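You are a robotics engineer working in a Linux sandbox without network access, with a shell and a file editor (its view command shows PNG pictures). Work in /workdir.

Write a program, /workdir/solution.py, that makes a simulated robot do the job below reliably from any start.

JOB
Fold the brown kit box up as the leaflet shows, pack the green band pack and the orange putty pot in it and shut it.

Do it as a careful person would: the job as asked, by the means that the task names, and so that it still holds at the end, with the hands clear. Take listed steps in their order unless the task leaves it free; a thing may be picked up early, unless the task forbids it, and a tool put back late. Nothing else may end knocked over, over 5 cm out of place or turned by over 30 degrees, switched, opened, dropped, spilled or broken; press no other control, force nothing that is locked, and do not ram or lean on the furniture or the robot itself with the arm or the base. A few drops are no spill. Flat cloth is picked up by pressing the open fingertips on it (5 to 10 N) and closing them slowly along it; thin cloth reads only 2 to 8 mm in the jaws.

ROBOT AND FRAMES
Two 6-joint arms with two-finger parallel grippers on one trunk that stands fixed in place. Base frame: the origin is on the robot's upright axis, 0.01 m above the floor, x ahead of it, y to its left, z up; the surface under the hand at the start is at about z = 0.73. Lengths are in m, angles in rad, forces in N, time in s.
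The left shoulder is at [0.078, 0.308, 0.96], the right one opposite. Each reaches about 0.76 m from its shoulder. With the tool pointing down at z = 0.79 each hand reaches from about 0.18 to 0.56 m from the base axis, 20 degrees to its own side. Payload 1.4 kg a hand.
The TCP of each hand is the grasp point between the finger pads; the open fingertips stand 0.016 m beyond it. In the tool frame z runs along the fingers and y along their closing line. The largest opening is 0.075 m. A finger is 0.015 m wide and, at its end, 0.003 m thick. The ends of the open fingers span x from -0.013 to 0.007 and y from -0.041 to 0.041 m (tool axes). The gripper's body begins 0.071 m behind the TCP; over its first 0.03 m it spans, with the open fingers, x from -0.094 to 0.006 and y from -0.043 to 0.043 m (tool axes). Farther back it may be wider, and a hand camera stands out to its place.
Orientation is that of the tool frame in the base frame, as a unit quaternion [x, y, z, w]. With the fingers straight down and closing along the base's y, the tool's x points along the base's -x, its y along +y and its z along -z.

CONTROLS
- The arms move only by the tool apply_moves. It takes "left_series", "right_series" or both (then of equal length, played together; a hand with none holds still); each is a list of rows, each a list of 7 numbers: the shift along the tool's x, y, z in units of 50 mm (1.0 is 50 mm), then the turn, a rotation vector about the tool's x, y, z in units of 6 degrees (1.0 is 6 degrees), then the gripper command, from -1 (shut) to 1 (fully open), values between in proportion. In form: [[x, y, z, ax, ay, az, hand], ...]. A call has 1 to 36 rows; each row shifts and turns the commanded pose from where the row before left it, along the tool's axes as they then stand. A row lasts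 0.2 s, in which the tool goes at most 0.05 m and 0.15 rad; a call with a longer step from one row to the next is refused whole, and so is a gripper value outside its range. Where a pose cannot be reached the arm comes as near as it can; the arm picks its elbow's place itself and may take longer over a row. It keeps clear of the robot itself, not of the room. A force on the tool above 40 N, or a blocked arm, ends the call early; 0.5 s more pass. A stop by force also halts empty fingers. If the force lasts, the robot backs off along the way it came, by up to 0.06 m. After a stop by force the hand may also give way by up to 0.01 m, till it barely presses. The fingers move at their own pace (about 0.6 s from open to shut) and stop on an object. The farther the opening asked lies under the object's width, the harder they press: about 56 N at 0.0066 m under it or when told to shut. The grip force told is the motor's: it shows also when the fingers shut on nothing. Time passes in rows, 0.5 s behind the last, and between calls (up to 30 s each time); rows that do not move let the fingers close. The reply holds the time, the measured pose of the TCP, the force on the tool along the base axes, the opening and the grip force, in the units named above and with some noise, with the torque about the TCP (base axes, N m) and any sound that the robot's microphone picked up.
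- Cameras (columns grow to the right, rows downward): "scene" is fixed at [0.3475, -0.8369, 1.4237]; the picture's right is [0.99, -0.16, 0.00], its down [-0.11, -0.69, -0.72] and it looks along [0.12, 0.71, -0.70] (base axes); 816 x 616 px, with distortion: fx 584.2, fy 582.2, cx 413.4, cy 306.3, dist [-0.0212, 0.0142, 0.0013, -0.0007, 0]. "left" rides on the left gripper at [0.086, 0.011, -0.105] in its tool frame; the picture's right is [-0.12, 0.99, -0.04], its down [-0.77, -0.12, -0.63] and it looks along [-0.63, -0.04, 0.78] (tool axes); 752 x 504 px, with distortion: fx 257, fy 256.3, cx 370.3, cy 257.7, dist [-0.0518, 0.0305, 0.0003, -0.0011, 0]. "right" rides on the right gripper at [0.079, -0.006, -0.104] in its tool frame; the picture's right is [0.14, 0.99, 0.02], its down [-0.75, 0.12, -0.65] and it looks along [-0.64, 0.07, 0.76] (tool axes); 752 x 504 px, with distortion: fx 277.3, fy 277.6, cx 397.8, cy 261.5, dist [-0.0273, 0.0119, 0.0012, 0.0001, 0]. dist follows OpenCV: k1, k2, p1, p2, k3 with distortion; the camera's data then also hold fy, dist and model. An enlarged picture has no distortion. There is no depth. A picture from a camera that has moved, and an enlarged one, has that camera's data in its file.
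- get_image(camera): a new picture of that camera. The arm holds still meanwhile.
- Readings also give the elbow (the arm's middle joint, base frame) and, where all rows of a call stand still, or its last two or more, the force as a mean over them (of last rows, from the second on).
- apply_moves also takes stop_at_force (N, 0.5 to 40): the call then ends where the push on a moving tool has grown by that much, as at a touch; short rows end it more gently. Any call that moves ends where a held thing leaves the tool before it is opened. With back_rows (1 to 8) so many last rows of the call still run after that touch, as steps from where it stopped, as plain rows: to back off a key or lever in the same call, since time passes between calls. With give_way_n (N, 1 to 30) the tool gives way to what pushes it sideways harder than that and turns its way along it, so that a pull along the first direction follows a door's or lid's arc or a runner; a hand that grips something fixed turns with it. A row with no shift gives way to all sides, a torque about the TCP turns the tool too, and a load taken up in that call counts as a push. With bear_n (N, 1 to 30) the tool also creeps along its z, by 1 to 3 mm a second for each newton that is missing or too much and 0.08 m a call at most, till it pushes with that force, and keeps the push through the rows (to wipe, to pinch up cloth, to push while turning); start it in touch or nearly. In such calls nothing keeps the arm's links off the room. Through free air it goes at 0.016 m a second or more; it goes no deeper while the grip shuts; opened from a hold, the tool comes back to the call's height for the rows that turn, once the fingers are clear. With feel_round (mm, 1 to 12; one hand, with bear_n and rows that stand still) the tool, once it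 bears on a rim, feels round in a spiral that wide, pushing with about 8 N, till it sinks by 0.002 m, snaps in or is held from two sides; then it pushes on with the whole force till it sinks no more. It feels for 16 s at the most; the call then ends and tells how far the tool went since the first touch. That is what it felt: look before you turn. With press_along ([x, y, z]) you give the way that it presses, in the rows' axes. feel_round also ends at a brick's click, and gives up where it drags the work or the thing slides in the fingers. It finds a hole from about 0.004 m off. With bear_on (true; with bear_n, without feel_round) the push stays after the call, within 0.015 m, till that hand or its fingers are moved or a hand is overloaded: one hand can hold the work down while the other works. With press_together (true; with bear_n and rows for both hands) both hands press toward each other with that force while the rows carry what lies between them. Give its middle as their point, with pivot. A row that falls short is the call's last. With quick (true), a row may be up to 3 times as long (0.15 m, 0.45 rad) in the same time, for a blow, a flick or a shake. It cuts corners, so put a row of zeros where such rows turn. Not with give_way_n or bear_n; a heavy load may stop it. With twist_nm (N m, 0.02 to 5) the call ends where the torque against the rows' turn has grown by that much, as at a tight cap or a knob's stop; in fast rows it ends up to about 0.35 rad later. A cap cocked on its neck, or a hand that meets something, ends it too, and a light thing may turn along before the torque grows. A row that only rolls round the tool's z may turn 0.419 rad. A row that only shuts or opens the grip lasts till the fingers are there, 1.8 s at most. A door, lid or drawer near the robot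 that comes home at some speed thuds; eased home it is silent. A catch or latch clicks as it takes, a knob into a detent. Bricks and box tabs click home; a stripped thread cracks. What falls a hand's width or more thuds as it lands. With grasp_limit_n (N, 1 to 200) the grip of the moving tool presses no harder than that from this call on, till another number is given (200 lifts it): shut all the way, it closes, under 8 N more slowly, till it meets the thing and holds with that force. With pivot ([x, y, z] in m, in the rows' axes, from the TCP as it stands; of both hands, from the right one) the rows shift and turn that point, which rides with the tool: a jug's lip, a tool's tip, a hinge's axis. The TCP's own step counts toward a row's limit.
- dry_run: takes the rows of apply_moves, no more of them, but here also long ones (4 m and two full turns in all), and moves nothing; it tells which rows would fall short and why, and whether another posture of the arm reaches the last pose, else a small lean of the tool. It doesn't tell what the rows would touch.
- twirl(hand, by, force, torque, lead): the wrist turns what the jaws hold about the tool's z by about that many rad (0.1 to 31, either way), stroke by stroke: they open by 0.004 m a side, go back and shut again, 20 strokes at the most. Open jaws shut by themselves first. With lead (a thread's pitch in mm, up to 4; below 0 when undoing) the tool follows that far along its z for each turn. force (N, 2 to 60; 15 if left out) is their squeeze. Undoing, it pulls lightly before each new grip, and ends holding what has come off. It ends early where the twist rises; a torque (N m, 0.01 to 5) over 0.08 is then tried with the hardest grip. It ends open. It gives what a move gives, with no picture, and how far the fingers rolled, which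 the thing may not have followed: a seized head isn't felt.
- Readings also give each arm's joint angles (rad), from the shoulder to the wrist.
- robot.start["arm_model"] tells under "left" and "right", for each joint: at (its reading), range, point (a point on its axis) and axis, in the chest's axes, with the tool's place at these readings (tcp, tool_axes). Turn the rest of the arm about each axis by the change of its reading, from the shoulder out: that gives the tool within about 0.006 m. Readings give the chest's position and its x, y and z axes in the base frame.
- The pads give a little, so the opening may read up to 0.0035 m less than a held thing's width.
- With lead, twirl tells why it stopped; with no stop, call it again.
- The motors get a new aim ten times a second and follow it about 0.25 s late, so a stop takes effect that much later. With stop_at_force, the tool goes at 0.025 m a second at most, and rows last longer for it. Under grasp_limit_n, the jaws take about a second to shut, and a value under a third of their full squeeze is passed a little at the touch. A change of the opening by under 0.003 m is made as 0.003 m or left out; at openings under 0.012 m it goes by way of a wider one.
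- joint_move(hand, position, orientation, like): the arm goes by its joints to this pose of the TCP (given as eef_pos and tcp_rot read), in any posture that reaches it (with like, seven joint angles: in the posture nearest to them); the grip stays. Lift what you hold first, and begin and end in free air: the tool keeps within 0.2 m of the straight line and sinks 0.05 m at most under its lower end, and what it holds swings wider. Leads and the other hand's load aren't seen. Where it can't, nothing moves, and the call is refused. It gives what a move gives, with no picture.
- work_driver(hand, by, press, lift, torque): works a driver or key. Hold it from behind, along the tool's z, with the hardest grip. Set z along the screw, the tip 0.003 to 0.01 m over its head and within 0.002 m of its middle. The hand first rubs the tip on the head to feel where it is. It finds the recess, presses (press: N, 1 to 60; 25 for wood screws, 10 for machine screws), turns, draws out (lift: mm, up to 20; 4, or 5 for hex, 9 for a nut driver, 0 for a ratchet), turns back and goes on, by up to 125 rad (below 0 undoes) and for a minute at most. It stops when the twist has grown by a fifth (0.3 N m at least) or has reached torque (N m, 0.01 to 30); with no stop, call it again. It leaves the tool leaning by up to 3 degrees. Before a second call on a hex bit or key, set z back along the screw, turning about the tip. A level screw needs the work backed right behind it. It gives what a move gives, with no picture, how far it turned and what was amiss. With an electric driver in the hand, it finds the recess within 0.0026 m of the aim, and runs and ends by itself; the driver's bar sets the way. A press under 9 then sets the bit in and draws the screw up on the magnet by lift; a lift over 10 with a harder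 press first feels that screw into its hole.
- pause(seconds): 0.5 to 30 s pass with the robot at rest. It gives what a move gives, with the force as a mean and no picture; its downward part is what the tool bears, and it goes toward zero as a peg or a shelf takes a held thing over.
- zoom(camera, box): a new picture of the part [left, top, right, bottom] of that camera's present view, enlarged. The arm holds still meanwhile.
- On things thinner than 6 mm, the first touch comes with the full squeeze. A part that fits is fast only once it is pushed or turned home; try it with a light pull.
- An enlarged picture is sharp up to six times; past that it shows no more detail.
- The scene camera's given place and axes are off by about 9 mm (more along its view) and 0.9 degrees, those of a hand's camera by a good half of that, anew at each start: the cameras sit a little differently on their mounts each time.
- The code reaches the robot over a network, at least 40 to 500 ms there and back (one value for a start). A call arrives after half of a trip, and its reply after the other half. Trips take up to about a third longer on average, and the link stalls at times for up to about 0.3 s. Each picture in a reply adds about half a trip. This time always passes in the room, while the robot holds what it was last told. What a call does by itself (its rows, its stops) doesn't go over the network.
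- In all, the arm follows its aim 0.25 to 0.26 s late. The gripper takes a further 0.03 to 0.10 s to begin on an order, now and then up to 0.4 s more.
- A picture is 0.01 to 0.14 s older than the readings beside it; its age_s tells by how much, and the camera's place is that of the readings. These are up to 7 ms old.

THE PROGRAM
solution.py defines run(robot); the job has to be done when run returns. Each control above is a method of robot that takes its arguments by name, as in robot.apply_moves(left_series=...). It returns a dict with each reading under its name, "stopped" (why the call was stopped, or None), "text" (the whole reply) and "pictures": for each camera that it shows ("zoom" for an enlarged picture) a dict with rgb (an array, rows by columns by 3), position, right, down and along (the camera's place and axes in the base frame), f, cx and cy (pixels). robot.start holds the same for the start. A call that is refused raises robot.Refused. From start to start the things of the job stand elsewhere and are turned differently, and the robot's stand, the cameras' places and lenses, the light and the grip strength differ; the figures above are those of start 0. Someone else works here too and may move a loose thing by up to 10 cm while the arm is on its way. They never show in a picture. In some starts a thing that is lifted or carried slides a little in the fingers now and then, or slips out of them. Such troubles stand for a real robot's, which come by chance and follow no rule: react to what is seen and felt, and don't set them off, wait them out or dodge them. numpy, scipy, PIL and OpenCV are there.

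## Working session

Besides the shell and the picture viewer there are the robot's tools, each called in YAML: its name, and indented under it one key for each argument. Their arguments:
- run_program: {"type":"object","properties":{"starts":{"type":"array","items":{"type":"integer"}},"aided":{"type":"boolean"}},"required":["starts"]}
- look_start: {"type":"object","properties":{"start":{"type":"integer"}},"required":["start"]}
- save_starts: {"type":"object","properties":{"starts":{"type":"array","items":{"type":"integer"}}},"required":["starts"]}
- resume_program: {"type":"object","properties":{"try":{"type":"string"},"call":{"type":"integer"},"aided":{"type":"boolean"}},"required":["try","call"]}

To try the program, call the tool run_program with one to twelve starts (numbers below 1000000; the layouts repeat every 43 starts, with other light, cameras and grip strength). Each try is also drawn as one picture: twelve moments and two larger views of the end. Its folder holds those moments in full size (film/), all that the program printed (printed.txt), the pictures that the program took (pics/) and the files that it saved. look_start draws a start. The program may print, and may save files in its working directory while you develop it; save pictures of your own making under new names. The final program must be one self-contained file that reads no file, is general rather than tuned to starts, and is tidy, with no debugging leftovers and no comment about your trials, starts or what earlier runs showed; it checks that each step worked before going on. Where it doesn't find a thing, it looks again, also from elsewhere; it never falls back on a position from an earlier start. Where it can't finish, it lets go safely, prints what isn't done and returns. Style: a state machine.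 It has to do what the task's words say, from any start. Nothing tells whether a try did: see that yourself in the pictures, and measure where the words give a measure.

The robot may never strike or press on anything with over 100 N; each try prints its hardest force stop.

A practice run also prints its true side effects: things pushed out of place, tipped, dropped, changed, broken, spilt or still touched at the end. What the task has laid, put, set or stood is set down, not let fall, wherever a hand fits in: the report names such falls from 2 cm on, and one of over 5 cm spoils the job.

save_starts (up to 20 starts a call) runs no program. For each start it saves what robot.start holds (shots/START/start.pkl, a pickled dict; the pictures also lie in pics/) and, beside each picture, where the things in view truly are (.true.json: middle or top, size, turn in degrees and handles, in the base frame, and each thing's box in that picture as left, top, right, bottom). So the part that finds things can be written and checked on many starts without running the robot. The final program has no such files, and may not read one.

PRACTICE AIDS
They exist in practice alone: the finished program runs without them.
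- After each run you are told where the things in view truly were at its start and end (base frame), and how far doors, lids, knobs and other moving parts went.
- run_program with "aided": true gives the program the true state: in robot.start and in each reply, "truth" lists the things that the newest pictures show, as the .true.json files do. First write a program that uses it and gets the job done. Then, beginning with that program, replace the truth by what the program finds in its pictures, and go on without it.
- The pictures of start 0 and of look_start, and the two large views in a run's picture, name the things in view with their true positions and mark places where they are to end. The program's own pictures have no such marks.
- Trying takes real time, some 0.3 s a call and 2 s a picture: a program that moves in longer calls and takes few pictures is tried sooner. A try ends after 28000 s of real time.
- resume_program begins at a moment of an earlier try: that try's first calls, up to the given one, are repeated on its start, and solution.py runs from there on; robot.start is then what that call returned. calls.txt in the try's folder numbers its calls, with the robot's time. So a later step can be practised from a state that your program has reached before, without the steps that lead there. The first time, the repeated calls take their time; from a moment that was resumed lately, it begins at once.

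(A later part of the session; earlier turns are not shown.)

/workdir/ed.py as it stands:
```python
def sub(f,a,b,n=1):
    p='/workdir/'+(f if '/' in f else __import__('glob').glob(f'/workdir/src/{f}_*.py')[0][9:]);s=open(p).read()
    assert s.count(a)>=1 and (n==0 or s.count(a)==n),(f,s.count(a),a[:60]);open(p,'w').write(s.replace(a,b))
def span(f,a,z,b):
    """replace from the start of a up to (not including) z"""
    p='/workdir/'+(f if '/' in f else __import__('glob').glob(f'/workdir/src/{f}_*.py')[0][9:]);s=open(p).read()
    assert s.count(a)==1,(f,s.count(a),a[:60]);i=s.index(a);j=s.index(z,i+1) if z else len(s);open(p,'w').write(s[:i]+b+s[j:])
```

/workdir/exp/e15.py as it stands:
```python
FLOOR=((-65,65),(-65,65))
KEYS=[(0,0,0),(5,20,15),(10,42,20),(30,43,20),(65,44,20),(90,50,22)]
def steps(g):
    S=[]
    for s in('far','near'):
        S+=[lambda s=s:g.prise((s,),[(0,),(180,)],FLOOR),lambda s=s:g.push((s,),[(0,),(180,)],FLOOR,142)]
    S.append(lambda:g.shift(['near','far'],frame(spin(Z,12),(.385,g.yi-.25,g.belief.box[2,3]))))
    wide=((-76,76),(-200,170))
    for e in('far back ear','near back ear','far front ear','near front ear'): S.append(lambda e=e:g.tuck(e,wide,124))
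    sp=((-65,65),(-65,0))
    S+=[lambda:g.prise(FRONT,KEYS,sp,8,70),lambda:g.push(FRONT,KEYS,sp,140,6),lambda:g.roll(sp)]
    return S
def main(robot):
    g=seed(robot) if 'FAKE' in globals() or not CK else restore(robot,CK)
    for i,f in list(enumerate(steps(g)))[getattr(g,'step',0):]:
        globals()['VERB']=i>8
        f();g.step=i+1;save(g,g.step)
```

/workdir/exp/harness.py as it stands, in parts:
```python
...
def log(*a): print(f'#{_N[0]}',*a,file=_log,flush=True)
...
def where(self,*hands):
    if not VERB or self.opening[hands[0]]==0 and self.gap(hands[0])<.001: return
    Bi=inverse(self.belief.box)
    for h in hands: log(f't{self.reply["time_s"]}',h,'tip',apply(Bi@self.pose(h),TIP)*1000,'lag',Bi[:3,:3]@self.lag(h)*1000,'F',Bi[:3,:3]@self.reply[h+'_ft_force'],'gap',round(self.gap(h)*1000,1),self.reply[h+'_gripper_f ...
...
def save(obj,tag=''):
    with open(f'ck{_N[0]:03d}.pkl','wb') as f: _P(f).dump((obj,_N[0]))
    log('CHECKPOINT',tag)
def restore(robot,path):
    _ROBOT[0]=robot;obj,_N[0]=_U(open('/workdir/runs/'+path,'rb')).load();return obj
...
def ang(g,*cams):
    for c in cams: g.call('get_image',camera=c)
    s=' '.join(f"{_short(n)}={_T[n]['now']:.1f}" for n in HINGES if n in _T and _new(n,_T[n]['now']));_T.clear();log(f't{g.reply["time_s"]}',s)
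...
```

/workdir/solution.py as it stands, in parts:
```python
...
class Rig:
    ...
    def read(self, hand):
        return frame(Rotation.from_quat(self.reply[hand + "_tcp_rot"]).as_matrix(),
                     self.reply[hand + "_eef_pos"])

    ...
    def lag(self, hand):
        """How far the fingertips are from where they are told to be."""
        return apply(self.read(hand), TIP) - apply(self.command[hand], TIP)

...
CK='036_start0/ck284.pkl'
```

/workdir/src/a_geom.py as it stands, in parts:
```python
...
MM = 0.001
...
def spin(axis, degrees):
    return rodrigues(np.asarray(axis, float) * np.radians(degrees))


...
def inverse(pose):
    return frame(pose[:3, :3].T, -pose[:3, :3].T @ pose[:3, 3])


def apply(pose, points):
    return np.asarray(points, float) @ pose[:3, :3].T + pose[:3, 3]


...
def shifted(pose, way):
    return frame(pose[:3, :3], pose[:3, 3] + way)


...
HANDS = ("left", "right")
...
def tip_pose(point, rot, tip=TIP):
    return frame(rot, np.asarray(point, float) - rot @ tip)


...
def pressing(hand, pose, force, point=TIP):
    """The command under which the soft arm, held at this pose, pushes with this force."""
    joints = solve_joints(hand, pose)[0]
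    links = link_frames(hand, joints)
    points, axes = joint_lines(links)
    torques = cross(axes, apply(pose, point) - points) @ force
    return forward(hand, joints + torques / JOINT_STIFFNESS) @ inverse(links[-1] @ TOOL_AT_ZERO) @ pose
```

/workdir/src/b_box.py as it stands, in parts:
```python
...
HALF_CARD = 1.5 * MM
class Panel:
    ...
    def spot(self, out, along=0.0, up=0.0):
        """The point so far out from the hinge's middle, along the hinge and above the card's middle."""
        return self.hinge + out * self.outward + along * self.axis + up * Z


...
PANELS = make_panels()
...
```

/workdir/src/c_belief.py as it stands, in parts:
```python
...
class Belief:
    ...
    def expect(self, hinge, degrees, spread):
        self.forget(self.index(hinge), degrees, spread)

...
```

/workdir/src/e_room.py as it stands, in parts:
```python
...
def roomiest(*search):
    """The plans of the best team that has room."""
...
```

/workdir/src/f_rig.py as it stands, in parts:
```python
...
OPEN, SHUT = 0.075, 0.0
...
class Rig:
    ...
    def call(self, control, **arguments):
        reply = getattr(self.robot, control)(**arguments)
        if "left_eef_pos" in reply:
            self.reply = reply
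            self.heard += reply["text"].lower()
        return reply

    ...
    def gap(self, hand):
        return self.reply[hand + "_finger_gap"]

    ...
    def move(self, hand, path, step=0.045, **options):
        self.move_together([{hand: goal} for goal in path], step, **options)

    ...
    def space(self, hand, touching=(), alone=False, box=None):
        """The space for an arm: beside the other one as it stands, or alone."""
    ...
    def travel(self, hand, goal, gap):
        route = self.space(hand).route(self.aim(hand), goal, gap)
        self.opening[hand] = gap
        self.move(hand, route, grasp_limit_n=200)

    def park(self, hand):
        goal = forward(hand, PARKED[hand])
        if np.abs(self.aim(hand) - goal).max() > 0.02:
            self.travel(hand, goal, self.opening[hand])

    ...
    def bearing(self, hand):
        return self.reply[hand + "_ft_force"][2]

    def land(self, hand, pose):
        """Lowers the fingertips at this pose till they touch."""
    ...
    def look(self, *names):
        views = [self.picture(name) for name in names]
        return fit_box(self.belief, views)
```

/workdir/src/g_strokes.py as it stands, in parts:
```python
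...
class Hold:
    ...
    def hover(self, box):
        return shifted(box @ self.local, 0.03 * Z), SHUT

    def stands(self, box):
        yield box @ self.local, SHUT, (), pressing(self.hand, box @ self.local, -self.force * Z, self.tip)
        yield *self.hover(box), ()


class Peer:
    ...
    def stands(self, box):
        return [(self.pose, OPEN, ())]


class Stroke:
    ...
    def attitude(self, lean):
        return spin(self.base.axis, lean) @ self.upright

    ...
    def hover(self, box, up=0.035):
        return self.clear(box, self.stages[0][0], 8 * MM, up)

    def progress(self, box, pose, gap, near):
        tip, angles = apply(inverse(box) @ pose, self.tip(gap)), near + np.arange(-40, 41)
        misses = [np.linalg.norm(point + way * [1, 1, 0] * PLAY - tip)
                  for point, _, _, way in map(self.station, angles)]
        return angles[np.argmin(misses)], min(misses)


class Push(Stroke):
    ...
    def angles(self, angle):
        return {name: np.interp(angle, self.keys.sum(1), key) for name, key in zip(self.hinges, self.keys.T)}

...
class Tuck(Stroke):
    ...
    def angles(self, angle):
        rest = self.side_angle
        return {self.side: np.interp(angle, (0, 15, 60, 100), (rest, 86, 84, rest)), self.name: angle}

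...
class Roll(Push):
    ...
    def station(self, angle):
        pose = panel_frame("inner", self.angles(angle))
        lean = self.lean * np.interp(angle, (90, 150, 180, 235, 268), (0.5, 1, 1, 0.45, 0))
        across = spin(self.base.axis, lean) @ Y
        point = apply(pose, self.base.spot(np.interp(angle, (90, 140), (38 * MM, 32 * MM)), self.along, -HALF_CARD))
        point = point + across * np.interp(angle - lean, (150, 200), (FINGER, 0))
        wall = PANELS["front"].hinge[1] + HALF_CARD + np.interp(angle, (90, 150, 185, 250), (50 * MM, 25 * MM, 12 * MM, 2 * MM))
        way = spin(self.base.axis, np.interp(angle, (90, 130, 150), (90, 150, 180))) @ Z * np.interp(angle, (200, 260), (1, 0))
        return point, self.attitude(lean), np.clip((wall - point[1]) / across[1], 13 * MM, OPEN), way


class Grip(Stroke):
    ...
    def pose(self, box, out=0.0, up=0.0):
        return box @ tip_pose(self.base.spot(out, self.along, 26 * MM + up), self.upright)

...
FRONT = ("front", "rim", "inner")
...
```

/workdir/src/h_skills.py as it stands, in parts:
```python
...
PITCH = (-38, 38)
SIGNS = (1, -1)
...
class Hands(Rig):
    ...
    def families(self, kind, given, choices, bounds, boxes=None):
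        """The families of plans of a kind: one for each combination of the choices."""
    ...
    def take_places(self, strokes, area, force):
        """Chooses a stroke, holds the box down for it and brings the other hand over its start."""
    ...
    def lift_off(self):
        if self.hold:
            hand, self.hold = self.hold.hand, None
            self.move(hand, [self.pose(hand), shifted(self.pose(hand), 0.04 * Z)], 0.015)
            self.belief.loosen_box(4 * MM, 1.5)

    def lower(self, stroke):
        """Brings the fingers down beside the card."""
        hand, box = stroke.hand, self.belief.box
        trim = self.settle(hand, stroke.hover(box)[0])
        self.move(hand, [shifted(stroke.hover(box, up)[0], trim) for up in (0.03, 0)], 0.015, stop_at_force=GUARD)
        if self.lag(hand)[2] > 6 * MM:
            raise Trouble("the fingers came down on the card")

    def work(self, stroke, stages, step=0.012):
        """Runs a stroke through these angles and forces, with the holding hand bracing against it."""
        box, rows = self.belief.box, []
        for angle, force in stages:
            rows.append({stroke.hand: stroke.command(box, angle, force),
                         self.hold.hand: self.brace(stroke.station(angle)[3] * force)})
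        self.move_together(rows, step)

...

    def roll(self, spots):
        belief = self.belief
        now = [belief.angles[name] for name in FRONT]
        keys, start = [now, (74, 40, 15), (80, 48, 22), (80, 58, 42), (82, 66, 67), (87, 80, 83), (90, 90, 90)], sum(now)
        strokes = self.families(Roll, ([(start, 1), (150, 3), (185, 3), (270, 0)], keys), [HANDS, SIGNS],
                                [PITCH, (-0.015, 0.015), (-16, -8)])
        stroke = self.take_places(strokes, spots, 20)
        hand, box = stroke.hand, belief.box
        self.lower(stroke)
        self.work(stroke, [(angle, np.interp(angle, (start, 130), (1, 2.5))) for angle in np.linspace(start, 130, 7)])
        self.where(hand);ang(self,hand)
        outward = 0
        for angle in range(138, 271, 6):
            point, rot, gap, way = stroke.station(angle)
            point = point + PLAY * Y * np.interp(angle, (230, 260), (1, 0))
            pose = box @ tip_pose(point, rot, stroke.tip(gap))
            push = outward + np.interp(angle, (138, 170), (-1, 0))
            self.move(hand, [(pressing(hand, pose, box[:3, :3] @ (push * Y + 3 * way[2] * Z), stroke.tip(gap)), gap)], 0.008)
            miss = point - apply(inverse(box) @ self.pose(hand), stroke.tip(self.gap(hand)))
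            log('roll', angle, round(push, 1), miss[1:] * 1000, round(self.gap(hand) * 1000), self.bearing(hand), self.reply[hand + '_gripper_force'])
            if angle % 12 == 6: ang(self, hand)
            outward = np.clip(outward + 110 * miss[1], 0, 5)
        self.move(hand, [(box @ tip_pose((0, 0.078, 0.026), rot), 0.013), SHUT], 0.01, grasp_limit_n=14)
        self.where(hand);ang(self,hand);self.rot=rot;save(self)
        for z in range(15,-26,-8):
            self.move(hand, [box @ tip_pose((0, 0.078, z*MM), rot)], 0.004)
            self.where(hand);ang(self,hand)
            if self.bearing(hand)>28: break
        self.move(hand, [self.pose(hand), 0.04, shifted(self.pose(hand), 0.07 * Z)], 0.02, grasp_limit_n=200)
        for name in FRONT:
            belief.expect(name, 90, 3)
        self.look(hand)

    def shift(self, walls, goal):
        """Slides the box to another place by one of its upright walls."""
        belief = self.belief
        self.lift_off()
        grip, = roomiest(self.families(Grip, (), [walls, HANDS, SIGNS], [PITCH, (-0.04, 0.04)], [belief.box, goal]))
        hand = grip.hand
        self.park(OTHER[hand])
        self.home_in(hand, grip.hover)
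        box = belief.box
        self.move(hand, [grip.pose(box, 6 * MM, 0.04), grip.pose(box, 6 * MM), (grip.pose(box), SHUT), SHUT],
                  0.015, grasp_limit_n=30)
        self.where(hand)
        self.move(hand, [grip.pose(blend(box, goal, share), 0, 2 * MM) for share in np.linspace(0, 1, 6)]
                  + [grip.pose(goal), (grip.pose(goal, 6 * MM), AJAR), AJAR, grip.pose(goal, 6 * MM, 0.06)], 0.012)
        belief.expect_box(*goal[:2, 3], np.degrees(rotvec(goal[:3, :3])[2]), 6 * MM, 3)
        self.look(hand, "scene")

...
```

```bash
cd /workdir && python3 - <<'E'
from ed import *
sub('g',"self.base.spot(np.interp(angle, (90, 140), (38 * MM, 32 * MM)), self.along, -HALF_CARD))","self.base.spot(np.interp(angle, (215, 250), (39 * MM, 30 * MM)), self.along, -HALF_CARD))")
span('g',"        wall = PANELS[\"front\"].hinge[1]","        return point, self.attitude(lean)",'''        wall = PANELS["front"].hinge[1] + HALF_CARD + np.interp(angle, (90, 150, 200, 250), (50 * MM, 25 * MM, 14 * MM, 3 * MM))
        way = spin(self.base.axis, np.interp(angle, (90, 130, 150, 200, 270), (90, 150, 180, 180, 240))) @ Z
''')
span('h','    def roll(self, spots):','    def shift(','''    def roll(self, spots):
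        belief = self.belief
        now = [belief.angles[name] for name in FRONT]
        keys, start = [now, (74, 40, 15), (84, 48, 20), (88, 50, 42), (88, 45, 82), (90, 55, 125)], sum(now)
        strokes = self.families(Roll, ([(start, 1), (150, 3), (185, 3), (270, 0)], keys), [HANDS, SIGNS],
                                [PITCH, (-0.015, 0.015), (-16, -8)])
        stroke = self.take_places(strokes, spots, 20)
        hand, box = stroke.hand, belief.box
        self.lower(stroke)
        self.work(stroke, [(angle, np.interp(angle, (start, 150), (1, 3))) for angle in np.linspace(start, 150, 9)])
        self.where(hand);ang(self,hand)
        for most in (14, 18, 22, 25):
            angle, force = 150, 4
            while angle < 255 and force < most:
                aim = angle + 12
                self.work(stroke, [(aim, force)], 0.008)
                angle, miss = stroke.progress(box, shifted(self.pose(hand), 0.35 * MM * force * Z), self.gap(hand), aim)
                log('roll', aim, angle, round(force, 1), round(miss * 1000), round(self.gap(hand) * 1000), self.bearing(hand), self.reply[hand + '_gripper_force'])
                ang(self, hand)
                force = max(force + 0.3 * (aim - angle - 3), 1)
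            if angle >= 255:
                break
            self.work(stroke, [(angle, 3), (170, 1), (155, 0), (155, 0)], 0.008)
            self.where(hand);ang(self,hand)
        rot = stroke.upright
        self.move(hand, [(box @ tip_pose((0, 0.078, 0.026), rot), 0.013), SHUT], 0.01, grasp_limit_n=14)
        self.where(hand);ang(self,hand);self.rot=rot;save(self)
        for z in range(15,-26,-8):
            self.move(hand, [box @ tip_pose((0, 0.078, z*MM), rot)], 0.004)
            self.where(hand);ang(self,hand)
            if self.bearing(hand)>28: break
        self.move(hand, [self.pose(hand), 0.04, shifted(self.pose(hand), 0.07 * Z)], 0.02, grasp_limit_n=200)
        for name in FRONT:
            belief.expect(name, 90, 3)
        self.look(hand)

''')
E
./mk exp/e15.py 036_start0/ck284.pkl
```

```text
(no output)
```

resume_program:
  try: "036_start0"
  call: 284
  aided: true

```text
start 0: the program ran to its end; ended at 576 s after 69 calls; force stops 0; side effects: kit box is still touched; kit box inner is still touched; picture: runs/040_start0/film.png
truly, at the start (base frame, m): brown kit box middle [0.387, -0.178, 0.732], turned -168.0 degrees; green band pack middle [0.556, 0.026, 0.749], turned 94.0 degrees; brown kit box inside top [0.388, -0.18, 0.733], turned -168.0 degrees; orange putty pot middle [0.591, -0.101, 0.752], turned 96.0 degrees; blue lead middle [0.452, 0.393, 0.743]; brown kit box right side middle [0.272, -0.202, 0.732], turned to -0.0 degrees (shut 90.0, open 0.0); red lead middle [0.452, 0.361, 0.743]; brown kit box back wall middle [0.409, -0.284, 0.732], turned to 0.0 degrees (shut 90.0, open 0.0); brown kit box right back ear middle [0.294, -0.307, 0.732], turned to -0.0 degrees (shut 90.0, open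 0.0); black lead middle [0.453, 0.33, 0.743]; brown kit box front wall middle [0.366, -0.072, 0.732], turned to 0.1 degrees (shut 90.0, open 0.0); brown kit box right front ear middle [0.25, -0.097, 0.732], turned to 0.1 degrees (shut 90.0, open 0.0); blue plug middle [0.223, 0.39, 0.747], turned 90.0 degrees; red plug middle [0.224, 0.359, 0.747], turned -88.0 degrees; yellow lead middle [0.453, 0.299, 0.743]; brown kit box wall top middle [0.36, -0.043, 0.732], turned to 0.0 degrees (shut 90.0, open 0.0)
truly, at the end (base frame, m): brown kit box middle [0.399, -0.15, 0.732], turned -168.0 degrees; green band pack middle [0.556, 0.026, 0.749], turned 94.0 degrees; brown kit box inside top [0.399, -0.152, 0.733], turned -168.0 degrees; orange putty pot middle [0.591, -0.101, 0.752], turned 96.0 degrees; brown kit box inner wall middle [0.384, -0.076, 0.79], turned to 71.4 degrees (shut 90.0, open 0.0); brown kit box wall top middle [0.378, -0.05, 0.784], turned to 34.5 degrees (shut 90.0, open 0.0); brown kit box back wall middle [0.421, -0.256, 0.732], turned to 0.0 degrees (shut 90.0, open 0.0); brown kit box front wall middle [0.38, -0.06, 0.756], turned to 66.2 degrees (shut 90.0, open 0.0); brown kit box right back ear middle [0.351, -0.249, 0.762], turned to 72.6 degrees (shut 90.0, open 0.0); brown kit box left back ear middle [0.483, -0.222, 0.762], turned to 71.8 degrees (shut 90.0, open 0.0); brown kit box right front ear middle [0.317, -0.085, 0.762], turned to 84.6 degrees (shut 90.0, open 0.0); brown kit box left front ear middle [0.447, -0.057, 0.762], turned to 84.6 degrees (shut 90.0, open 0.0); brown kit box right side middle [0.306, -0.17, 0.758], turned to 81.7 degrees (shut 90.0, open 0.0); brown kit box left side middle [0.492, -0.131, 0.758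], turned to 81.7 degrees (shut 90.0, open 0.0); brown kit box lid middle [0.442, -0.357, 0.732], turned to -0.0 degrees (shut 90.0, open 0.0); brown kit box right lid wing middle [0.338, -0.382, 0.732], turned to 0.0 degrees (shut 90.0, open 0.0)
truly, parts that move: brown kit box right side turns from 90 (shut) to 0 (open) degrees: -0 at the start, -0 to 88 on the way, 81.7 at the end; brown kit box back wall turns from 90 (shut) to 0 (open) degrees: 0 at the start, 0 to 0.8 on the way, 0 at the end; brown kit box right back ear turns from 90 (shut) to 0 (open) degrees: -0 at the start, -0 to 72.6 on the way, 72.6 at the end; brown kit box front wall turns from 90 (shut) to 0 (open) degrees: 0.1 at the start, 0.1 to 94.1 on the way, 66.2 at the end; brown kit box right front ear turns from 90 (shut) to 0 (open) degrees: 0.1 at the start, 0.1 to 116.8 on the way, 84.6 at the end; brown kit box wall top turns from 90 (shut) to 0 (open) degrees: 0 at the start, 0 to 61.5 on the way, 34.5 at the end; brown kit box inner wall turns from 90 (shut) to 0 (open) degrees: 8 at the start, 8 to 121.8 on the way, 71.4 at the end; brown kit box left back ear turns from 90 (shut) to 0 (open) degrees: 71.9 at the start, 71.8 to 71.9 on the way, 71.8 at the end
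```

```bash
cd /workdir && ./L
```

```text
/workdir/runs/040_start0
#284 roomiest 10.3 -1 Roll left inner at-1 f1 p-2 g0 Hold right [-1 -65] lean [-24 -12] x [-0.9 0]
#286 fit l144/145 box [385 -151 735] 11.5 d [-15 -1 3] 0 front=40/40 rim=25/25 inner=8/8 near=75/74 nfe=77/77 nbe=73/73 far=75/74 ffe=82/81 fbe=72/72
#290 t527.6 left tip [6.4 84.1 73.7] lag [2.3 -2.8 5.5] F [0.7 2.3 5.2] gap 56.6 0.5 tilt [-2.6 10.1] front=78.0 rim=49.3 inner=18.5 nfe=87.7 ffe=86.7
#292 roll 162 159 4 3 60 6.2 0.5 front=84.1 inner=20.8 nfe=98.7 ffe=97.6
#294 roll 171 169 4.0 5 63 6.2 1.3 front=90.1 near=76.2 nfe=108.7 far=76.9 ffe=107.4
#296 roll 181 176 3.7 8 63 7.4 1.0 front=94.1 rim=51.6 nfe=115.5 ffe=114.1
#298 roll 188 180 4.3 7 60 10.6 0.3 inner=25.9 near=79.3 far=79.8
#300 roll 192 180 5.8 7 60 13.8 0.9 inner=30.1
#302 roll 192 181 8.5 6 60 13.9 1.2 rim=46.9 inner=36.2
#304 roll 193 183 10.9 4 60 16.0 1.5 inner=39.9
#306 roll 195 185 13.0 4 60 18.9 1.1 rim=44.2 inner=44.1 near=81.5
#308 t540.2 left tip [6.6 74.3 69] lag [3 -3.9 -0.6] F [3.5 -4.4 -0.7] gap 60.0 0.0 tilt [-2.4 11.3] front=85.4 rim=40.9 inner=30.7 nfe=88.6 ffe=88.5
#310 roll 162 161 4 3 60 4.2 1.0 inner=33.7
#312 roll 173 170 3.4 3 63 5.6 0.2 inner=42.6
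#314 roll 182 177 3.4 3 63 6.0 0.5 inner=49.2
#316 roll 189 185 4.0 2 60 5.2 0.6 front=89.0 rim=43.2 nfe=93.7 ffe=93.9
#318 roll 197 191 4.3 3 57 5.6 1.1 front=91.1 inner=54.4 nfe=96.6 far=82.4 ffe=96.7
#320 roll 203 198 5.2 2 55 6.3 1.1 inner=64.8
#322 roll 210 206 5.8 2 52 6.0 1.1 front=87.5 inner=72.7 nfe=89.7 ffe=89.7
#324 roll 218 216 6.1 4 46 5.2 1.5 inner=82.2 near=83.7
#326 roll 228 222 5.8 5 38 4.1 2.4 inner=88.0
#328 roll 234 228 6.7 4 34 6.1 2.6 inner=93.9 far=84.5
#330 roll 240 235 7.6 4 29 3.4 3.7 inner=101.3
#332 roll 247 242 8.2 4 24 1.3 6.5 inner=106.9 near=85.8
#334 roll 254 251 8.8 5 19 0.8 6.3 rim=47.6 inner=112.3 far=86.6
#336 roll 263 268 8.8 4 16 -0.2 4.7 front=90.5 rim=54.5 inner=121.8
#338 t563.5 left tip [4.8 75.9 27.9] lag [4.8 -2.2 2.2] F [-4.4 7.8 -0.6] gap 9.5 10.3 tilt [-3.3 0.2] 
#339 CHECKPOINT 
#340 t565.5 left tip [5.1 76.2 23.6] lag [5.1 -1.8 8.9] F [-1.7 3.6 8.4] gap 8.7 13.6 tilt [-3.2 -0] rim=58.6
#342 t567.1 left tip [4.4 76.4 21.7] lag [4.4 -1.7 15] F [0.4 4.8 19.3] gap 8.7 13.9 tilt [-2.7 0.1] inner=119.5 near=87.9
#344 t568.6 left tip [3.8 76.7 17.3] lag [3.8 -1.3 18.6] F [1.8 3.3 22.3] gap 9.1 15.4 tilt [-2.6 0.1] 
#346 t570.1 left tip [2.6 77.1 9.5] lag [2.6 -1 18.8] F [2.5 1.8 24.5] gap 9.1 16.0 tilt [-2.2 0.1] rim=60.9
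#348 t571.7 left tip [2.2 77.2 2] lag [2.2 -0.8 19.3] F [0.3 1.7 24.4] gap 9.1 16.5 tilt [-2 0.2] 
#350 t573.2 left tip [0.3 78.3 -4.2] lag [0.3 0.2 21] F [2.9 2.2 27.7] gap 9.1 15.1 tilt [-1.6 0.1] 
#353 fit l83/84 box [387 -151 735] 11.7 d [-12 -1 3] 0 front=66/66 rim=34/35 inner=71/71 near=83/82 nfe=85/85 far=81/82 ffe=85/85
#353 CHECKPOINT 12
```

```bash
cd /workdir && cat > exp/e17.py <<'E'
class Press(Hold):
    touching = FRONT + ("near front ear", "far front ear")
    def __init__(self, hand, force, x, yaw, lx, ly):
        super().__init__(hand, force, x, 0.077, yaw, lx, ly)
        self.local = shifted(self.local, 0.055 * Z)
        self.cost += abs(self.local[0, 0]) * 0.01
def main(robot):
    g=restore(robot,CK);b=g.belief
    for n,v in zip(FRONT+('near','far'),(90,55,122,86,86)): b.expect(n,v,1)
    g.lift_off();h='right'
    sp=g.space(h,Press.touching)
    p,=roomiest([(functools.partial(Press,h,30),[(-.075,.075),(-180,180),(-35,35),(-35,35)],lambda p:((sp,*s) for s in p.stands(b.box)))])
    g.travel(h,*p.hover(b.box));g.look(h)
    g.land(h,b.box@p.local);log(apply(inverse(b.box)@g.pose(h),p.tip)*1000);ang(g,h)
    for f in (10,15,20,25,30):
        g.move(h,[pressing(h,b.box@p.local,-f*Z,p.tip)],.005);log(f,g.bearing(h),apply(inverse(b.box)@g.pose(h),p.tip)*1000);ang(g,h)
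    g.move(h,[g.pose(h),shifted(g.pose(h),.04*Z)],.02);ang(g,h)
    g.move('left',[.04,.04],.02,grasp_limit_n=200);ang(g,h)
    g.move('left',[shifted(g.pose('left'),.07*Z)],.02);g.look('left');g.step=12;save(g)
E
./mk exp/e17.py 040_start0/ck339.pkl
```

```text
(no output)
```

resume_program:
  try: "040_start0"
  call: 339
  aided: true

```text
start 0: the program ran to its end; ended at 566 s after 1 calls; force stops 0; side effects: kit box front is still touched; kit box inner is still touched; picture: runs/041_start0/film.png
truly, at the start (base frame, m): brown kit box middle [0.387, -0.178, 0.732], turned -168.0 degrees; green band pack middle [0.556, 0.026, 0.749], turned 94.0 degrees; brown kit box inside top [0.388, -0.18, 0.733], turned -168.0 degrees; orange putty pot middle [0.591, -0.101, 0.752], turned 96.0 degrees; blue lead middle [0.452, 0.393, 0.743]; brown kit box right side middle [0.272, -0.202, 0.732], turned to -0.0 degrees (shut 90.0, open 0.0); red lead middle [0.452, 0.361, 0.743]; brown kit box back wall middle [0.409, -0.284, 0.732], turned to 0.0 degrees (shut 90.0, open 0.0); brown kit box right back ear middle [0.294, -0.307, 0.732], turned to -0.0 degrees (shut 90.0, open 0.0); black lead middle [0.453, 0.33, 0.743]; brown kit box front wall middle [0.366, -0.072, 0.732], turned to 0.1 degrees (shut 90.0, open 0.0); brown kit box right front ear middle [0.25, -0.097, 0.732], turned to 0.1 degrees (shut 90.0, open 0.0); blue plug middle [0.223, 0.39, 0.747], turned 90.0 degrees; red plug middle [0.224, 0.359, 0.747], turned -88.0 degrees; yellow lead middle [0.453, 0.299, 0.743]; brown kit box wall top middle [0.36, -0.043, 0.732], turned to 0.0 degrees (shut 90.0, open 0.0)
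truly, at the end (base frame, m): brown kit box middle [0.395, -0.148, 0.733], turned -168.0 degrees; green band pack middle [0.556, 0.026, 0.749], turned 94.0 degrees; brown kit box inside top [0.395, -0.15, 0.734], turned -168.0 degrees; orange putty pot middle [0.591, -0.101, 0.752], turned 96.0 degrees; brown kit box inner wall middle [0.38, -0.074, 0.763], turned to 120.9 degrees (shut 90.0, open 0.0); brown kit box wall top middle [0.379, -0.071, 0.788], turned to 58.2 degrees (shut 90.0, open 0.0); brown kit box front wall middle [0.378, -0.068, 0.76], turned to 90.5 degrees (shut 90.0, open 0.0); brown kit box right back ear middle [0.35, -0.246, 0.761], turned to 72.6 degrees (shut 90.0, open 0.0); brown kit box back wall middle [0.417, -0.254, 0.733], turned to 0.2 degrees (shut 90.0, open 0.0); brown kit box right front ear middle [0.317, -0.084, 0.761], turned to 90.0 degrees (shut 90.0, open 0.0); brown kit box left back ear middle [0.476, -0.22, 0.759], turned to 71.8 degrees (shut 90.0, open 0.0); brown kit box right side middle [0.305, -0.167, 0.761], turned to 87.8 degrees (shut 90.0, open 0.0); brown kit box left side middle [0.486, -0.129, 0.758], turned to 87.8 degrees (shut 90.0, open 0.0); brown kit box lid middle [0.438, -0.355, 0.733], turned to -0.0 degrees (shut 90.0, open 0.0); brown kit box right lid wing middle [0.334, -0.38, 0.734], turned to 0.0 degrees (shut 90.0, open 0.0); brown kit box left lid wing middle [0.544, -0.336, 0.732], turned to 0.2 degrees (shut 90.0, open 0.0)
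truly, parts that move: brown kit box right side turns from 90 (shut) to 0 (open) degrees: -0 at the start, -0 to 87.8 on the way, 87.8 at the end; brown kit box back wall turns from 90 (shut) to 0 (open) degrees: 0 at the start, 0 to 0.8 on the way, 0.2 at the end; brown kit box right back ear turns from 90 (shut) to 0 (open) degrees: -0 at the start, -0 to 72.6 on the way, 72.6 at the end; brown kit box front wall turns from 90 (shut) to 0 (open) degrees: 0.1 at the start, 0.1 to 94.1 on the way, 90.5 at the end; brown kit box right front ear turns from 90 (shut) to 0 (open) degrees: 0.1 at the start, 0.1 to 116.8 on the way, 90 at the end; brown kit box wall top turns from 90 (shut) to 0 (open) degrees: 0 at the start, 0 to 58.2 on the way, 58.2 at the end; brown kit box inner wall turns from 90 (shut) to 0 (open) degrees: 8 at the start, 8 to 121.8 on the way, 120.9 at the end; brown kit box left back ear turns from 90 (shut) to 0 (open) degrees: 71.9 at the start, 71.8 to 71.9 on the way, 71.8 at the end
```

```bash
cd /workdir && ./L
```

```text
/workdir/runs/041_start0
#340 WHY (np.float64(-8.9), [(-9, Hold right [-37 77] lean [-17 -32] x [-0.1 0.8])])
#340 Traceback (most recent call last): >run:1598 >main:1627 >roomiest:893
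<run_path>.Trouble: the hands have no room for the next step
```

```bash
cd /workdir && python3 - <<'E'
from ed import *
sub('exp/e17.py',"    g.lift_off();h='right'\n","    g.move('left',[.014,.014,b.box@tip_pose((.045,.078,.026),spin(Y,10)@g.rot),SHUT,SHUT],.015,grasp_limit_n=10);g.where('left');ang(g,'left')\n    g.lift_off();h='right'\n")
E
./mk exp/e17.py 040_start0/ck339.pkl
```

```text
(no output)
```

resume_program:
  try: "040_start0"
  call: 339
  aided: true

```text
start 0: the program ran to its end; ended at 565 s after 1 calls; force stops 1, the hardest at 40 N; side effects: kit box is still touched; kit box front is still touched; kit box inner is still touched; picture: runs/042_start0/film.png
truly, at the start (base frame, m): brown kit box middle [0.387, -0.178, 0.732], turned -168.0 degrees; green band pack middle [0.556, 0.026, 0.749], turned 94.0 degrees; brown kit box inside top [0.388, -0.18, 0.733], turned -168.0 degrees; orange putty pot middle [0.591, -0.101, 0.752], turned 96.0 degrees; blue lead middle [0.452, 0.393, 0.743]; brown kit box right side middle [0.272, -0.202, 0.732], turned to -0.0 degrees (shut 90.0, open 0.0); red lead middle [0.452, 0.361, 0.743]; brown kit box back wall middle [0.409, -0.284, 0.732], turned to 0.0 degrees (shut 90.0, open 0.0); brown kit box right back ear middle [0.294, -0.307, 0.732], turned to -0.0 degrees (shut 90.0, open 0.0); black lead middle [0.453, 0.33, 0.743]; brown kit box front wall middle [0.366, -0.072, 0.732], turned to 0.1 degrees (shut 90.0, open 0.0); brown kit box right front ear middle [0.25, -0.097, 0.732], turned to 0.1 degrees (shut 90.0, open 0.0); blue plug middle [0.223, 0.39, 0.747], turned 90.0 degrees; red plug middle [0.224, 0.359, 0.747], turned -88.0 degrees; yellow lead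 middle [0.453, 0.299, 0.743]; brown kit box wall top middle [0.36, -0.043, 0.732], turned to 0.0 degrees (shut 90.0, open 0.0)
truly, at the end (base frame, m): brown kit box middle [0.399, -0.15, 0.732], turned -168.0 degrees; green band pack middle [0.556, 0.026, 0.749], turned 94.0 degrees; brown kit box inside top [0.4, -0.152, 0.733], turned -168.0 degrees; orange putty pot middle [0.591, -0.101, 0.752], turned 96.0 degrees; brown kit box inner wall middle [0.385, -0.081, 0.763], turned to 116.9 degrees (shut 90.0, open 0.0); brown kit box wall top middle [0.383, -0.073, 0.787], turned to 50.4 degrees (shut 90.0, open 0.0); brown kit box front wall middle [0.382, -0.07, 0.758], turned to 89.9 degrees (shut 90.0, open 0.0); brown kit box back wall middle [0.422, -0.256, 0.732], turned to 0.0 degrees (shut 90.0, open 0.0); brown kit box right back ear middle [0.354, -0.248, 0.759], turned to 72.6 degrees (shut 90.0, open 0.0); brown kit box right front ear middle [0.321, -0.086, 0.759], turned to 89.6 degrees (shut 90.0, open 0.0); brown kit box left back ear middle [0.481, -0.222, 0.759], turned to 71.8 degrees (shut 90.0, open 0.0); brown kit box right side middle [0.309, -0.169, 0.758], turned to 87.4 degrees (shut 90.0, open 0.0); brown kit box left side middle [0.49, -0.131, 0.758], turned to 87.4 degrees (shut 90.0, open 0.0); brown kit box lid middle [0.443, -0.357, 0.732], turned to -0.0 degrees (shut 90.0, open 0.0); brown kit box right lid wing middle [0.338, -0.382, 0.732], turned to 0.0 degrees (shut 90.0, open 0.0); brown kit box left lid wing middle [0.548, -0.338, 0.732], turned to 0.1 degrees (shut 90.0, open 0.0)
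truly, parts that move: brown kit box right side turns from 90 (shut) to 0 (open) degrees: -0 at the start, -0 to 87.7 on the way, 87.4 at the end; brown kit box back wall turns from 90 (shut) to 0 (open) degrees: 0 at the start, 0 to 0.8 on the way, 0 at the end; brown kit box right back ear turns from 90 (shut) to 0 (open) degrees: -0 at the start, -0 to 72.6 on the way, 72.6 at the end; brown kit box front wall turns from 90 (shut) to 0 (open) degrees: 0.1 at the start, 0.1 to 90.5 on the way, 89.9 at the end; brown kit box right front ear turns from 90 (shut) to 0 (open) degrees: 0.1 at the start, 0.1 to 90 on the way, 89.6 at the end; brown kit box wall top turns from 90 (shut) to 0 (open) degrees: 0 at the start, 0 to 55.5 on the way, 50.4 at the end; brown kit box inner wall turns from 90 (shut) to 0 (open) degrees: 121.3 at the start, 116.9 to 121.3 on the way, 116.9 at the end; brown kit box left back ear turns from 90 (shut) to 0 (open) degrees: 71.8 at the start, 71.8 to 71.8 on the way, 71.8 at the end
```

```bash
cd /workdir && ./L
```

```text
/workdir/runs/042_start0
#340 TEXT stopped in row 1 (right hand): the force on the tool passed its limit at 40 N (the readings are from after the stop); the commanded pose is now the measured one ['stops so far: 1, the hardest at 40 N', 'stopped in row 1 (right hand): the force on the
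#340 Traceback (most recent call last): >run:1598 >main:1625 >move:986 >move_together:983
<run_path>.Trouble: a move was cut short
```

```bash
cd /workdir && cat > tmp/ck.py <<'E'
import sys,os;os.chdir('/workdir/tmp')
G={'__name__':'sol'};exec(compile(open('/workdir/solution.py').read(),'/workdir/solution.py','exec'),G);globals().update({k:v for k,v in G.items() if k!='__name__'})
if __name__=='__main__':
  for a in sys.argv[1:]:
    g=restore(None,a);print(a,[(h,g.reply[h+'_ft_force'],g.lag(h)*1000) for h in HANDS],g.hold,g.hold and g.hold.force)
E
python3 tmp/ck.py 036_start0/ck{195,225,251,284,305}.pkl 040_start0/ck339.pkl 035_start0/ck111.pkl; grep TEXT runs/042_start0/log.txt
```

```text
036_start0/ck195.pkl [('left', [0.0, -0.2, 22.4], array([ 16.4, -13.2,  12.2])), ('right', [1.3, -0.1, -2.1], array([ 0.9,  1.3, -3.1]))] Hold left [-66. 135.] lean [-7. 14.] x [0. 1.] 18
036_start0/ck225.pkl [('left', [2.7, -1.2, 21.4], array([-17.4,   3.8,  16.8])), ('right', [-0.1, 0.3, -3.0], array([ 3. ,  0.6, -0.9]))] Hold left [ 68. 162.] lean [6. 1.] x [-0.8  0.6] 18
036_start0/ck251.pkl [('left', [-0.2, 0.1, -2.2], array([ 0.3, -2.5, -1.1])), ('right', [-2.2, -0.3, 21.8], array([-1.9, 12.5,  9.6]))] Hold right [-16. -14.] lean [-7. -1.] x [-0.9  0.4] 24
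036_start0/ck284.pkl [('left', [-0.1, 0.0, -2.4], array([ 2.7, -1. , -0.7])), ('right', [3.0, 0.8, 23.0], array([39.5, 22.2, 18.1]))] Hold right [ -1. -65.] lean [-24. -12.] x [-0.9  0. ] 24
036_start0/ck305.pkl [('left', [0.8, 1.1, -1.2], array([ 1.9,  0.4, -2.7])), ('right', [-0.1, -0.6, 22.0], array([31.7, 16.9, 15.2]))] Hold right [ -1. -65.] lean [-24. -12.] x [-0.9  0. ] 20
040_start0/ck339.pkl [('left', [-5.9, 6.8, -0.6], array([ 5.2, -1.1,  2.2])), ('right', [0.1, 4.8, 21.7], array([25.5, 35. , 16.6]))] Hold right [ -1. -65.] lean [-24. -12.] x [-0.9  0. ] 20
035_start0/ck111.pkl [('left', [-0.6, -0.1, 24.2], array([  6.9, -40.9,  25.5])), ('right', [0.0, 0.5, -2.0], array([ 2.1, -0.2, -0.1]))] Hold left [ 4. 61.] lean [-3. 14.] x [-1.   0.1] 24
#340 TEXT stopped in row 1 (right hand): the force on the tool passed its limit at 40 N (the readings are from after the stop); the commanded pose is now the measured one ['stops so far: 1, the hardest at 40 N', 'stopped in row 1 (right hand): the force on the tool passed its limit at 40 N (the readings are from after the stop); the commanded pose is now the measured one']
```

```bash
cd /workdir && python3 - <<'E'
from ed import *
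sub('exp/e17.py',"    g.move('left',[.014,.014,b.box","    log(g.bearing('right'));g.call('pause',seconds=.5);log(g.bearing('right'))\n    g.move('left',[.014,.014,b.box")
E
./mk exp/e17.py 040_start0/ck339.pkl
```

```text
(no output)
```

resume_program:
  try: "040_start0"
  call: 339
  aided: true

```text
start 0: the program ran to its end; ended at 569 s after 2 calls; force stops 1, the hardest at 48 N; side effects: kit box is still touched; kit box inner is still touched; kit box left side is still touched; picture: runs/043_start0/film.png
truly, at the start (base frame, m): brown kit box middle [0.387, -0.178, 0.732], turned -168.0 degrees; green band pack middle [0.556, 0.026, 0.749], turned 94.0 degrees; brown kit box inside top [0.388, -0.18, 0.733], turned -168.0 degrees; orange putty pot middle [0.591, -0.101, 0.752], turned 96.0 degrees; blue lead middle [0.452, 0.393, 0.743]; brown kit box right side middle [0.272, -0.202, 0.732], turned to -0.0 degrees (shut 90.0, open 0.0); red lead middle [0.452, 0.361, 0.743]; brown kit box back wall middle [0.409, -0.284, 0.732], turned to 0.0 degrees (shut 90.0, open 0.0); brown kit box right back ear middle [0.294, -0.307, 0.732], turned to -0.0 degrees (shut 90.0, open 0.0); black lead middle [0.453, 0.33, 0.743]; brown kit box front wall middle [0.366, -0.072, 0.732], turned to 0.1 degrees (shut 90.0, open 0.0); brown kit box right front ear middle [0.25, -0.097, 0.732], turned to 0.1 degrees (shut 90.0, open 0.0); blue plug middle [0.223, 0.39, 0.747], turned 90.0 degrees; red plug middle [0.224, 0.359, 0.747], turned -88.0 degrees; yellow lead middle [0.453, 0.299, 0.743]; brown kit box wall top middle [0.36, -0.043, 0.732], turned to 0.0 degrees (shut 90.0, open 0.0)
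truly, at the end (base frame, m): brown kit box middle [0.399, -0.15, 0.732], turned -168.0 degrees; green band pack middle [0.556, 0.026, 0.749], turned 94.0 degrees; brown kit box inside top [0.399, -0.151, 0.733], turned -168.0 degrees; orange putty pot middle [0.591, -0.101, 0.752], turned 96.0 degrees; brown kit box front wall middle [0.383, -0.07, 0.758], turned to 90.5 degrees (shut 90.0, open 0.0); brown kit box inner wall middle [0.384, -0.076, 0.762], turned to 120.3 degrees (shut 90.0, open 0.0); brown kit box wall top middle [0.383, -0.073, 0.786], turned to 58.3 degrees (shut 90.0, open 0.0); brown kit box back wall middle [0.421, -0.256, 0.732], turned to 0.0 degrees (shut 90.0, open 0.0); brown kit box right back ear middle [0.354, -0.248, 0.759], turned to 72.6 degrees (shut 90.0, open 0.0); brown kit box right front ear middle [0.321, -0.086, 0.759], turned to 90.0 degrees (shut 90.0, open 0.0); brown kit box left back ear middle [0.48, -0.222, 0.759], turned to 71.8 degrees (shut 90.0, open 0.0); brown kit box right side middle [0.309, -0.168, 0.758], turned to 87.8 degrees (shut 90.0, open 0.0); brown kit box left side middle [0.49, -0.131, 0.758], turned to 87.7 degrees (shut 90.0, open 0.0); brown kit box lid middle [0.442, -0.356, 0.732], turned to -0.0 degrees (shut 90.0, open 0.0); brown kit box right lid wing middle [0.338, -0.382, 0.732], turned to 0.0 degrees (shut 90.0, open 0.0); brown kit box left lid wing middle [0.548, -0.338, 0.732], turned to 0.1 degrees (shut 90.0, open 0.0)
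truly, parts that move: brown kit box right side turns from 90 (shut) to 0 (open) degrees: -0 at the start, -0 to 87.8 on the way, 87.8 at the end; brown kit box back wall turns from 90 (shut) to 0 (open) degrees: 0 at the start, 0 to 0.8 on the way, 0 at the end; brown kit box right back ear turns from 90 (shut) to 0 (open) degrees: -0 at the start, -0 to 72.6 on the way, 72.6 at the end; brown kit box front wall turns from 90 (shut) to 0 (open) degrees: 0.1 at the start, 0.1 to 90.5 on the way, 90.5 at the end; brown kit box right front ear turns from 90 (shut) to 0 (open) degrees: 0.1 at the start, 0.1 to 90 on the way, 90 at the end; brown kit box wall top turns from 90 (shut) to 0 (open) degrees: 0 at the start, 0 to 58.3 on the way, 58.3 at the end; brown kit box inner wall turns from 90 (shut) to 0 (open) degrees: 121.3 at the start, 120.3 to 121.3 on the way, 120.3 at the end; brown kit box left back ear turns from 90 (shut) to 0 (open) degrees: 71.8 at the start, 71.8 to 71.8 on the way, 71.8 at the end
```

```bash
cd /workdir && ./L
```

```text
/workdir/runs/043_start0
#339 21.7
#340 20.8
#341 TEXT stopped in row 11 (left hand): the force on the tool passed its limit at 48 N (the readings are from after the stop); the commanded pose is now the measured one ['stops so far: 1, the hardest at 48 N', 'stopped in row 11 (left hand): the force on the
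#341 Traceback (most recent call last): >run:1598 >main:1626 >move:986 >move_together:983
<run_path>.Trouble: a move was cut short
```

View /workdir/runs/043_start0/film.png

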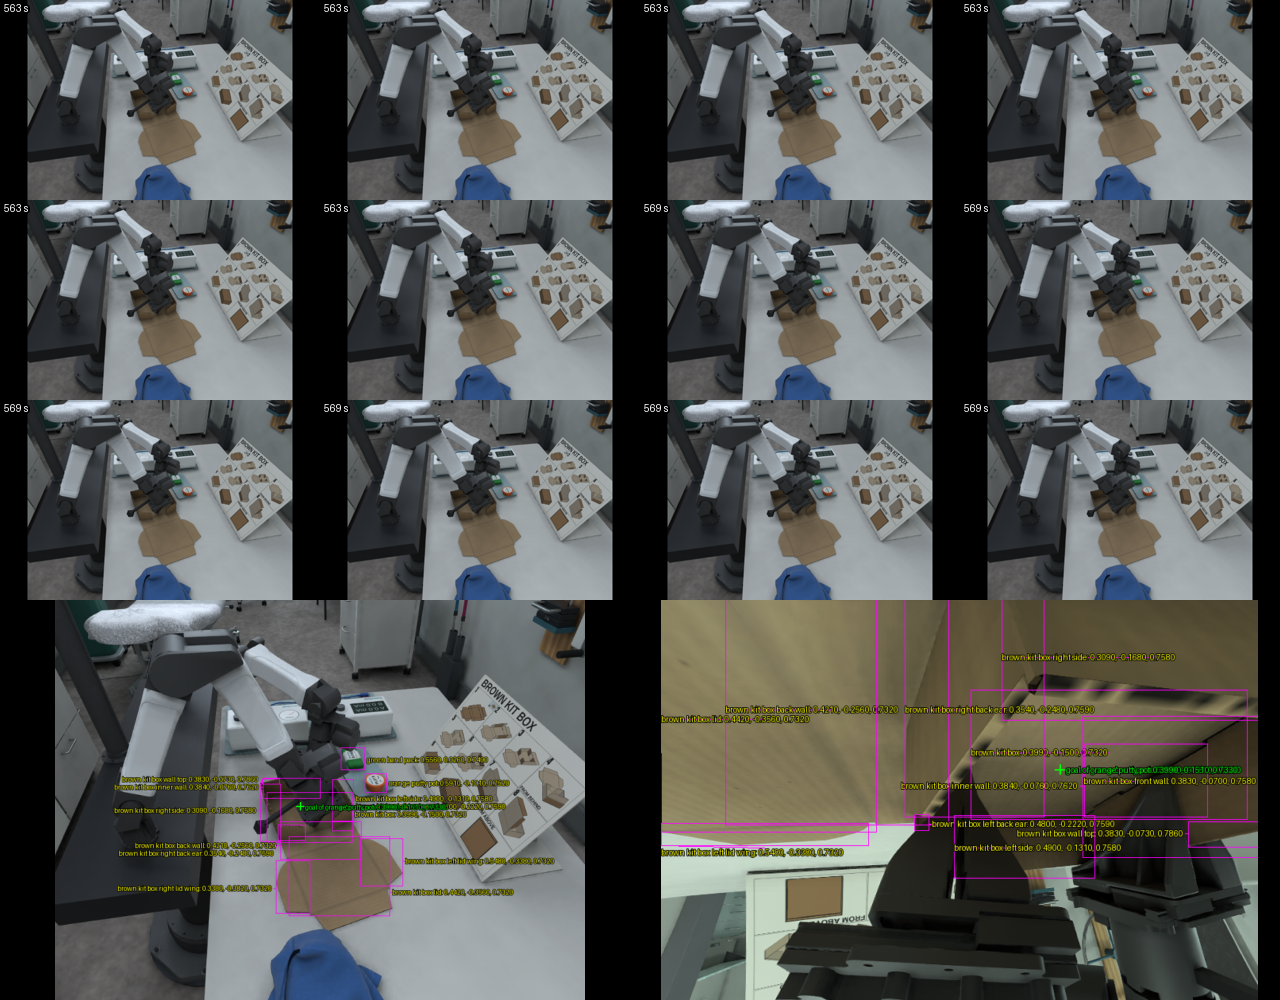

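```bash
cd /workdir && cat > exp/e17.py <<'E'
class Press(Hold):
    touching = FRONT + ("near front ear", "far front ear")
    def __init__(self, hand, force, x, yaw, lx, ly):
        super().__init__(hand, force, x, 0.077, yaw, lx, ly)
        self.local = shifted(self.local, 0.055 * Z)
        self.cost += abs(self.local[0, 0]) * 0.01
class Pinch(Grip):
    def pose(self, box, out=0, up=0): return super().pose(box, -3.5*MM, 4*MM)
    def stands(self, box): self.touching=Press.touching;return [(self.pose(box),.014,())]
    def __init__(s,*a): super().__init__(*a);s.touching=Press.touching
def main(robot):
    g=restore(robot,CK);b=g.belief
    for n,v in zip(FRONT+('near','far','near front ear','far front ear'),(90,55,122,86,86,90,90)): b.expect(n,v,1)
    g.lift_off();h='right'
    q,p=roomiest(g.families(Pinch,('front','left',1),[],[PITCH,(-.05,.05)]),g.families(Press,(h,30),[],[(-.075,.075),(-180,180),(-35,35),(-35,35)]),lambda *a:0)
    g.park(h)
    g.move('left',[.014,.014,q.pose(b.box),SHUT,SHUT],.015,grasp_limit_n=10);g.where('left');g.look('left')
    g.travel(h,*p.hover(b.box));g.look(h)
    g.land(h,b.box@p.local);log(apply(inverse(b.box)@g.pose(h),p.tip)*1000);ang(g,h)
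    for f in (10,15,20,25,30):
        g.move(h,[pressing(h,b.box@p.local,-f*Z,p.tip)],.005);log(f,g.bearing(h),apply(inverse(b.box)@g.pose(h),p.tip)*1000);ang(g,h)
    g.move(h,[g.pose(h),shifted(g.pose(h),.04*Z)],.02);ang(g,h)
    g.move('left',[.04,.04],.02,grasp_limit_n=200);ang(g,h)
    g.park(h);g.move('left',[shifted(g.pose('left'),.07*Z)],.02);g.look('left');g.step=12;save(g)
E
./mk exp/e17.py 040_start0/ck339.pkl
```

```text
(no output)
```

resume_program:
  try: "040_start0"
  call: 339
  aided: true

```text
start 0: the program ran to its end; ended at 593 s after 16 calls; force stops 0; side effects: kit box front is still touched; kit box inner is still touched; picture: runs/044_start0/film.png
truly, at the start (base frame, m): brown kit box middle [0.387, -0.178, 0.732], turned -168.0 degrees; green band pack middle [0.556, 0.026, 0.749], turned 94.0 degrees; brown kit box inside top [0.388, -0.18, 0.733], turned -168.0 degrees; orange putty pot middle [0.591, -0.101, 0.752], turned 96.0 degrees; blue lead middle [0.452, 0.393, 0.743]; brown kit box right side middle [0.272, -0.202, 0.732], turned to -0.0 degrees (shut 90.0, open 0.0); red lead middle [0.452, 0.361, 0.743]; brown kit box back wall middle [0.409, -0.284, 0.732], turned to 0.0 degrees (shut 90.0, open 0.0); brown kit box right back ear middle [0.294, -0.307, 0.732], turned to -0.0 degrees (shut 90.0, open 0.0); black lead middle [0.453, 0.33, 0.743]; brown kit box front wall middle [0.366, -0.072, 0.732], turned to 0.1 degrees (shut 90.0, open 0.0); brown kit box right front ear middle [0.25, -0.097, 0.732], turned to 0.1 degrees (shut 90.0, open 0.0); blue plug middle [0.223, 0.39, 0.747], turned 90.0 degrees; red plug middle [0.224, 0.359, 0.747], turned -88.0 degrees; yellow lead middle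 [0.453, 0.299, 0.743]; brown kit box wall top middle [0.36, -0.043, 0.732], turned to 0.0 degrees (shut 90.0, open 0.0)
truly, at the end (base frame, m): brown kit box middle [0.358, -0.156, 0.734], turned -169.0 degrees; green band pack middle [0.556, 0.026, 0.749], turned 94.0 degrees; brown kit box inside top [0.359, -0.158, 0.736], turned -169.0 degrees; orange putty pot middle [0.591, -0.101, 0.752], turned 96.0 degrees; brown kit box inner wall middle [0.343, -0.083, 0.765], turned to 120.1 degrees (shut 90.0, open 0.0); brown kit box front wall middle [0.342, -0.077, 0.762], turned to 90.5 degrees (shut 90.0, open 0.0); brown kit box wall top middle [0.343, -0.08, 0.79], turned to 59.2 degrees (shut 90.0, open 0.0); brown kit box left front ear middle [0.405, -0.067, 0.763], turned to 90.0 degrees (shut 90.0, open 0.0); brown kit box right front ear middle [0.281, -0.092, 0.763], turned to 90.0 degrees (shut 90.0, open 0.0); brown kit box left side middle [0.449, -0.138, 0.761], turned to 87.9 degrees (shut 90.0, open 0.0); brown kit box right side middle [0.268, -0.175, 0.761], turned to 87.9 degrees (shut 90.0, open 0.0); kit goods board middle [0.57, -0.02, 0.735], turned -80.0 degrees; brown kit box left back ear middle [0.439, -0.229, 0.761], turned to 71.6 degrees (shut 90.0, open 0.0); brown kit box right back ear middle [0.312, -0.255, 0.761], turned to 72.4 degrees (shut 90.0, open 0.0); brown kit box back wall middle [0.38, -0.262, 0.734], turned to -0.2 degrees (shut 90.0, open 0.0); suction unit middle [0.324, 0.179, 0.789], turned -179.0 degrees
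truly, parts that move: brown kit box right side turns from 90 (shut) to 0 (open) degrees: -0 at the start, -0 to 87.9 on the way, 87.9 at the end; brown kit box back wall turns from 90 (shut) to 0 (open) degrees: 0 at the start, -0.2 to 0.8 on the way, -0.2 at the end; brown kit box right back ear turns from 90 (shut) to 0 (open) degrees: -0 at the start, -0 to 72.6 on the way, 72.4 at the end; brown kit box front wall turns from 90 (shut) to 0 (open) degrees: 0.1 at the start, 0.1 to 90.5 on the way, 90.5 at the end; brown kit box right front ear turns from 90 (shut) to 0 (open) degrees: 0.1 at the start, 0.1 to 90 on the way, 90 at the end; brown kit box wall top turns from 90 (shut) to 0 (open) degrees: 0 at the start, 0 to 59.2 on the way, 59.2 at the end; brown kit box inner wall turns from 90 (shut) to 0 (open) degrees: 121.3 at the start, 120.1 to 121.3 on the way, 120.1 at the end; brown kit box left back ear turns from 90 (shut) to 0 (open) degrees: 71.8 at the start, 71.6 to 71.8 on the way, 71.6 at the end
```

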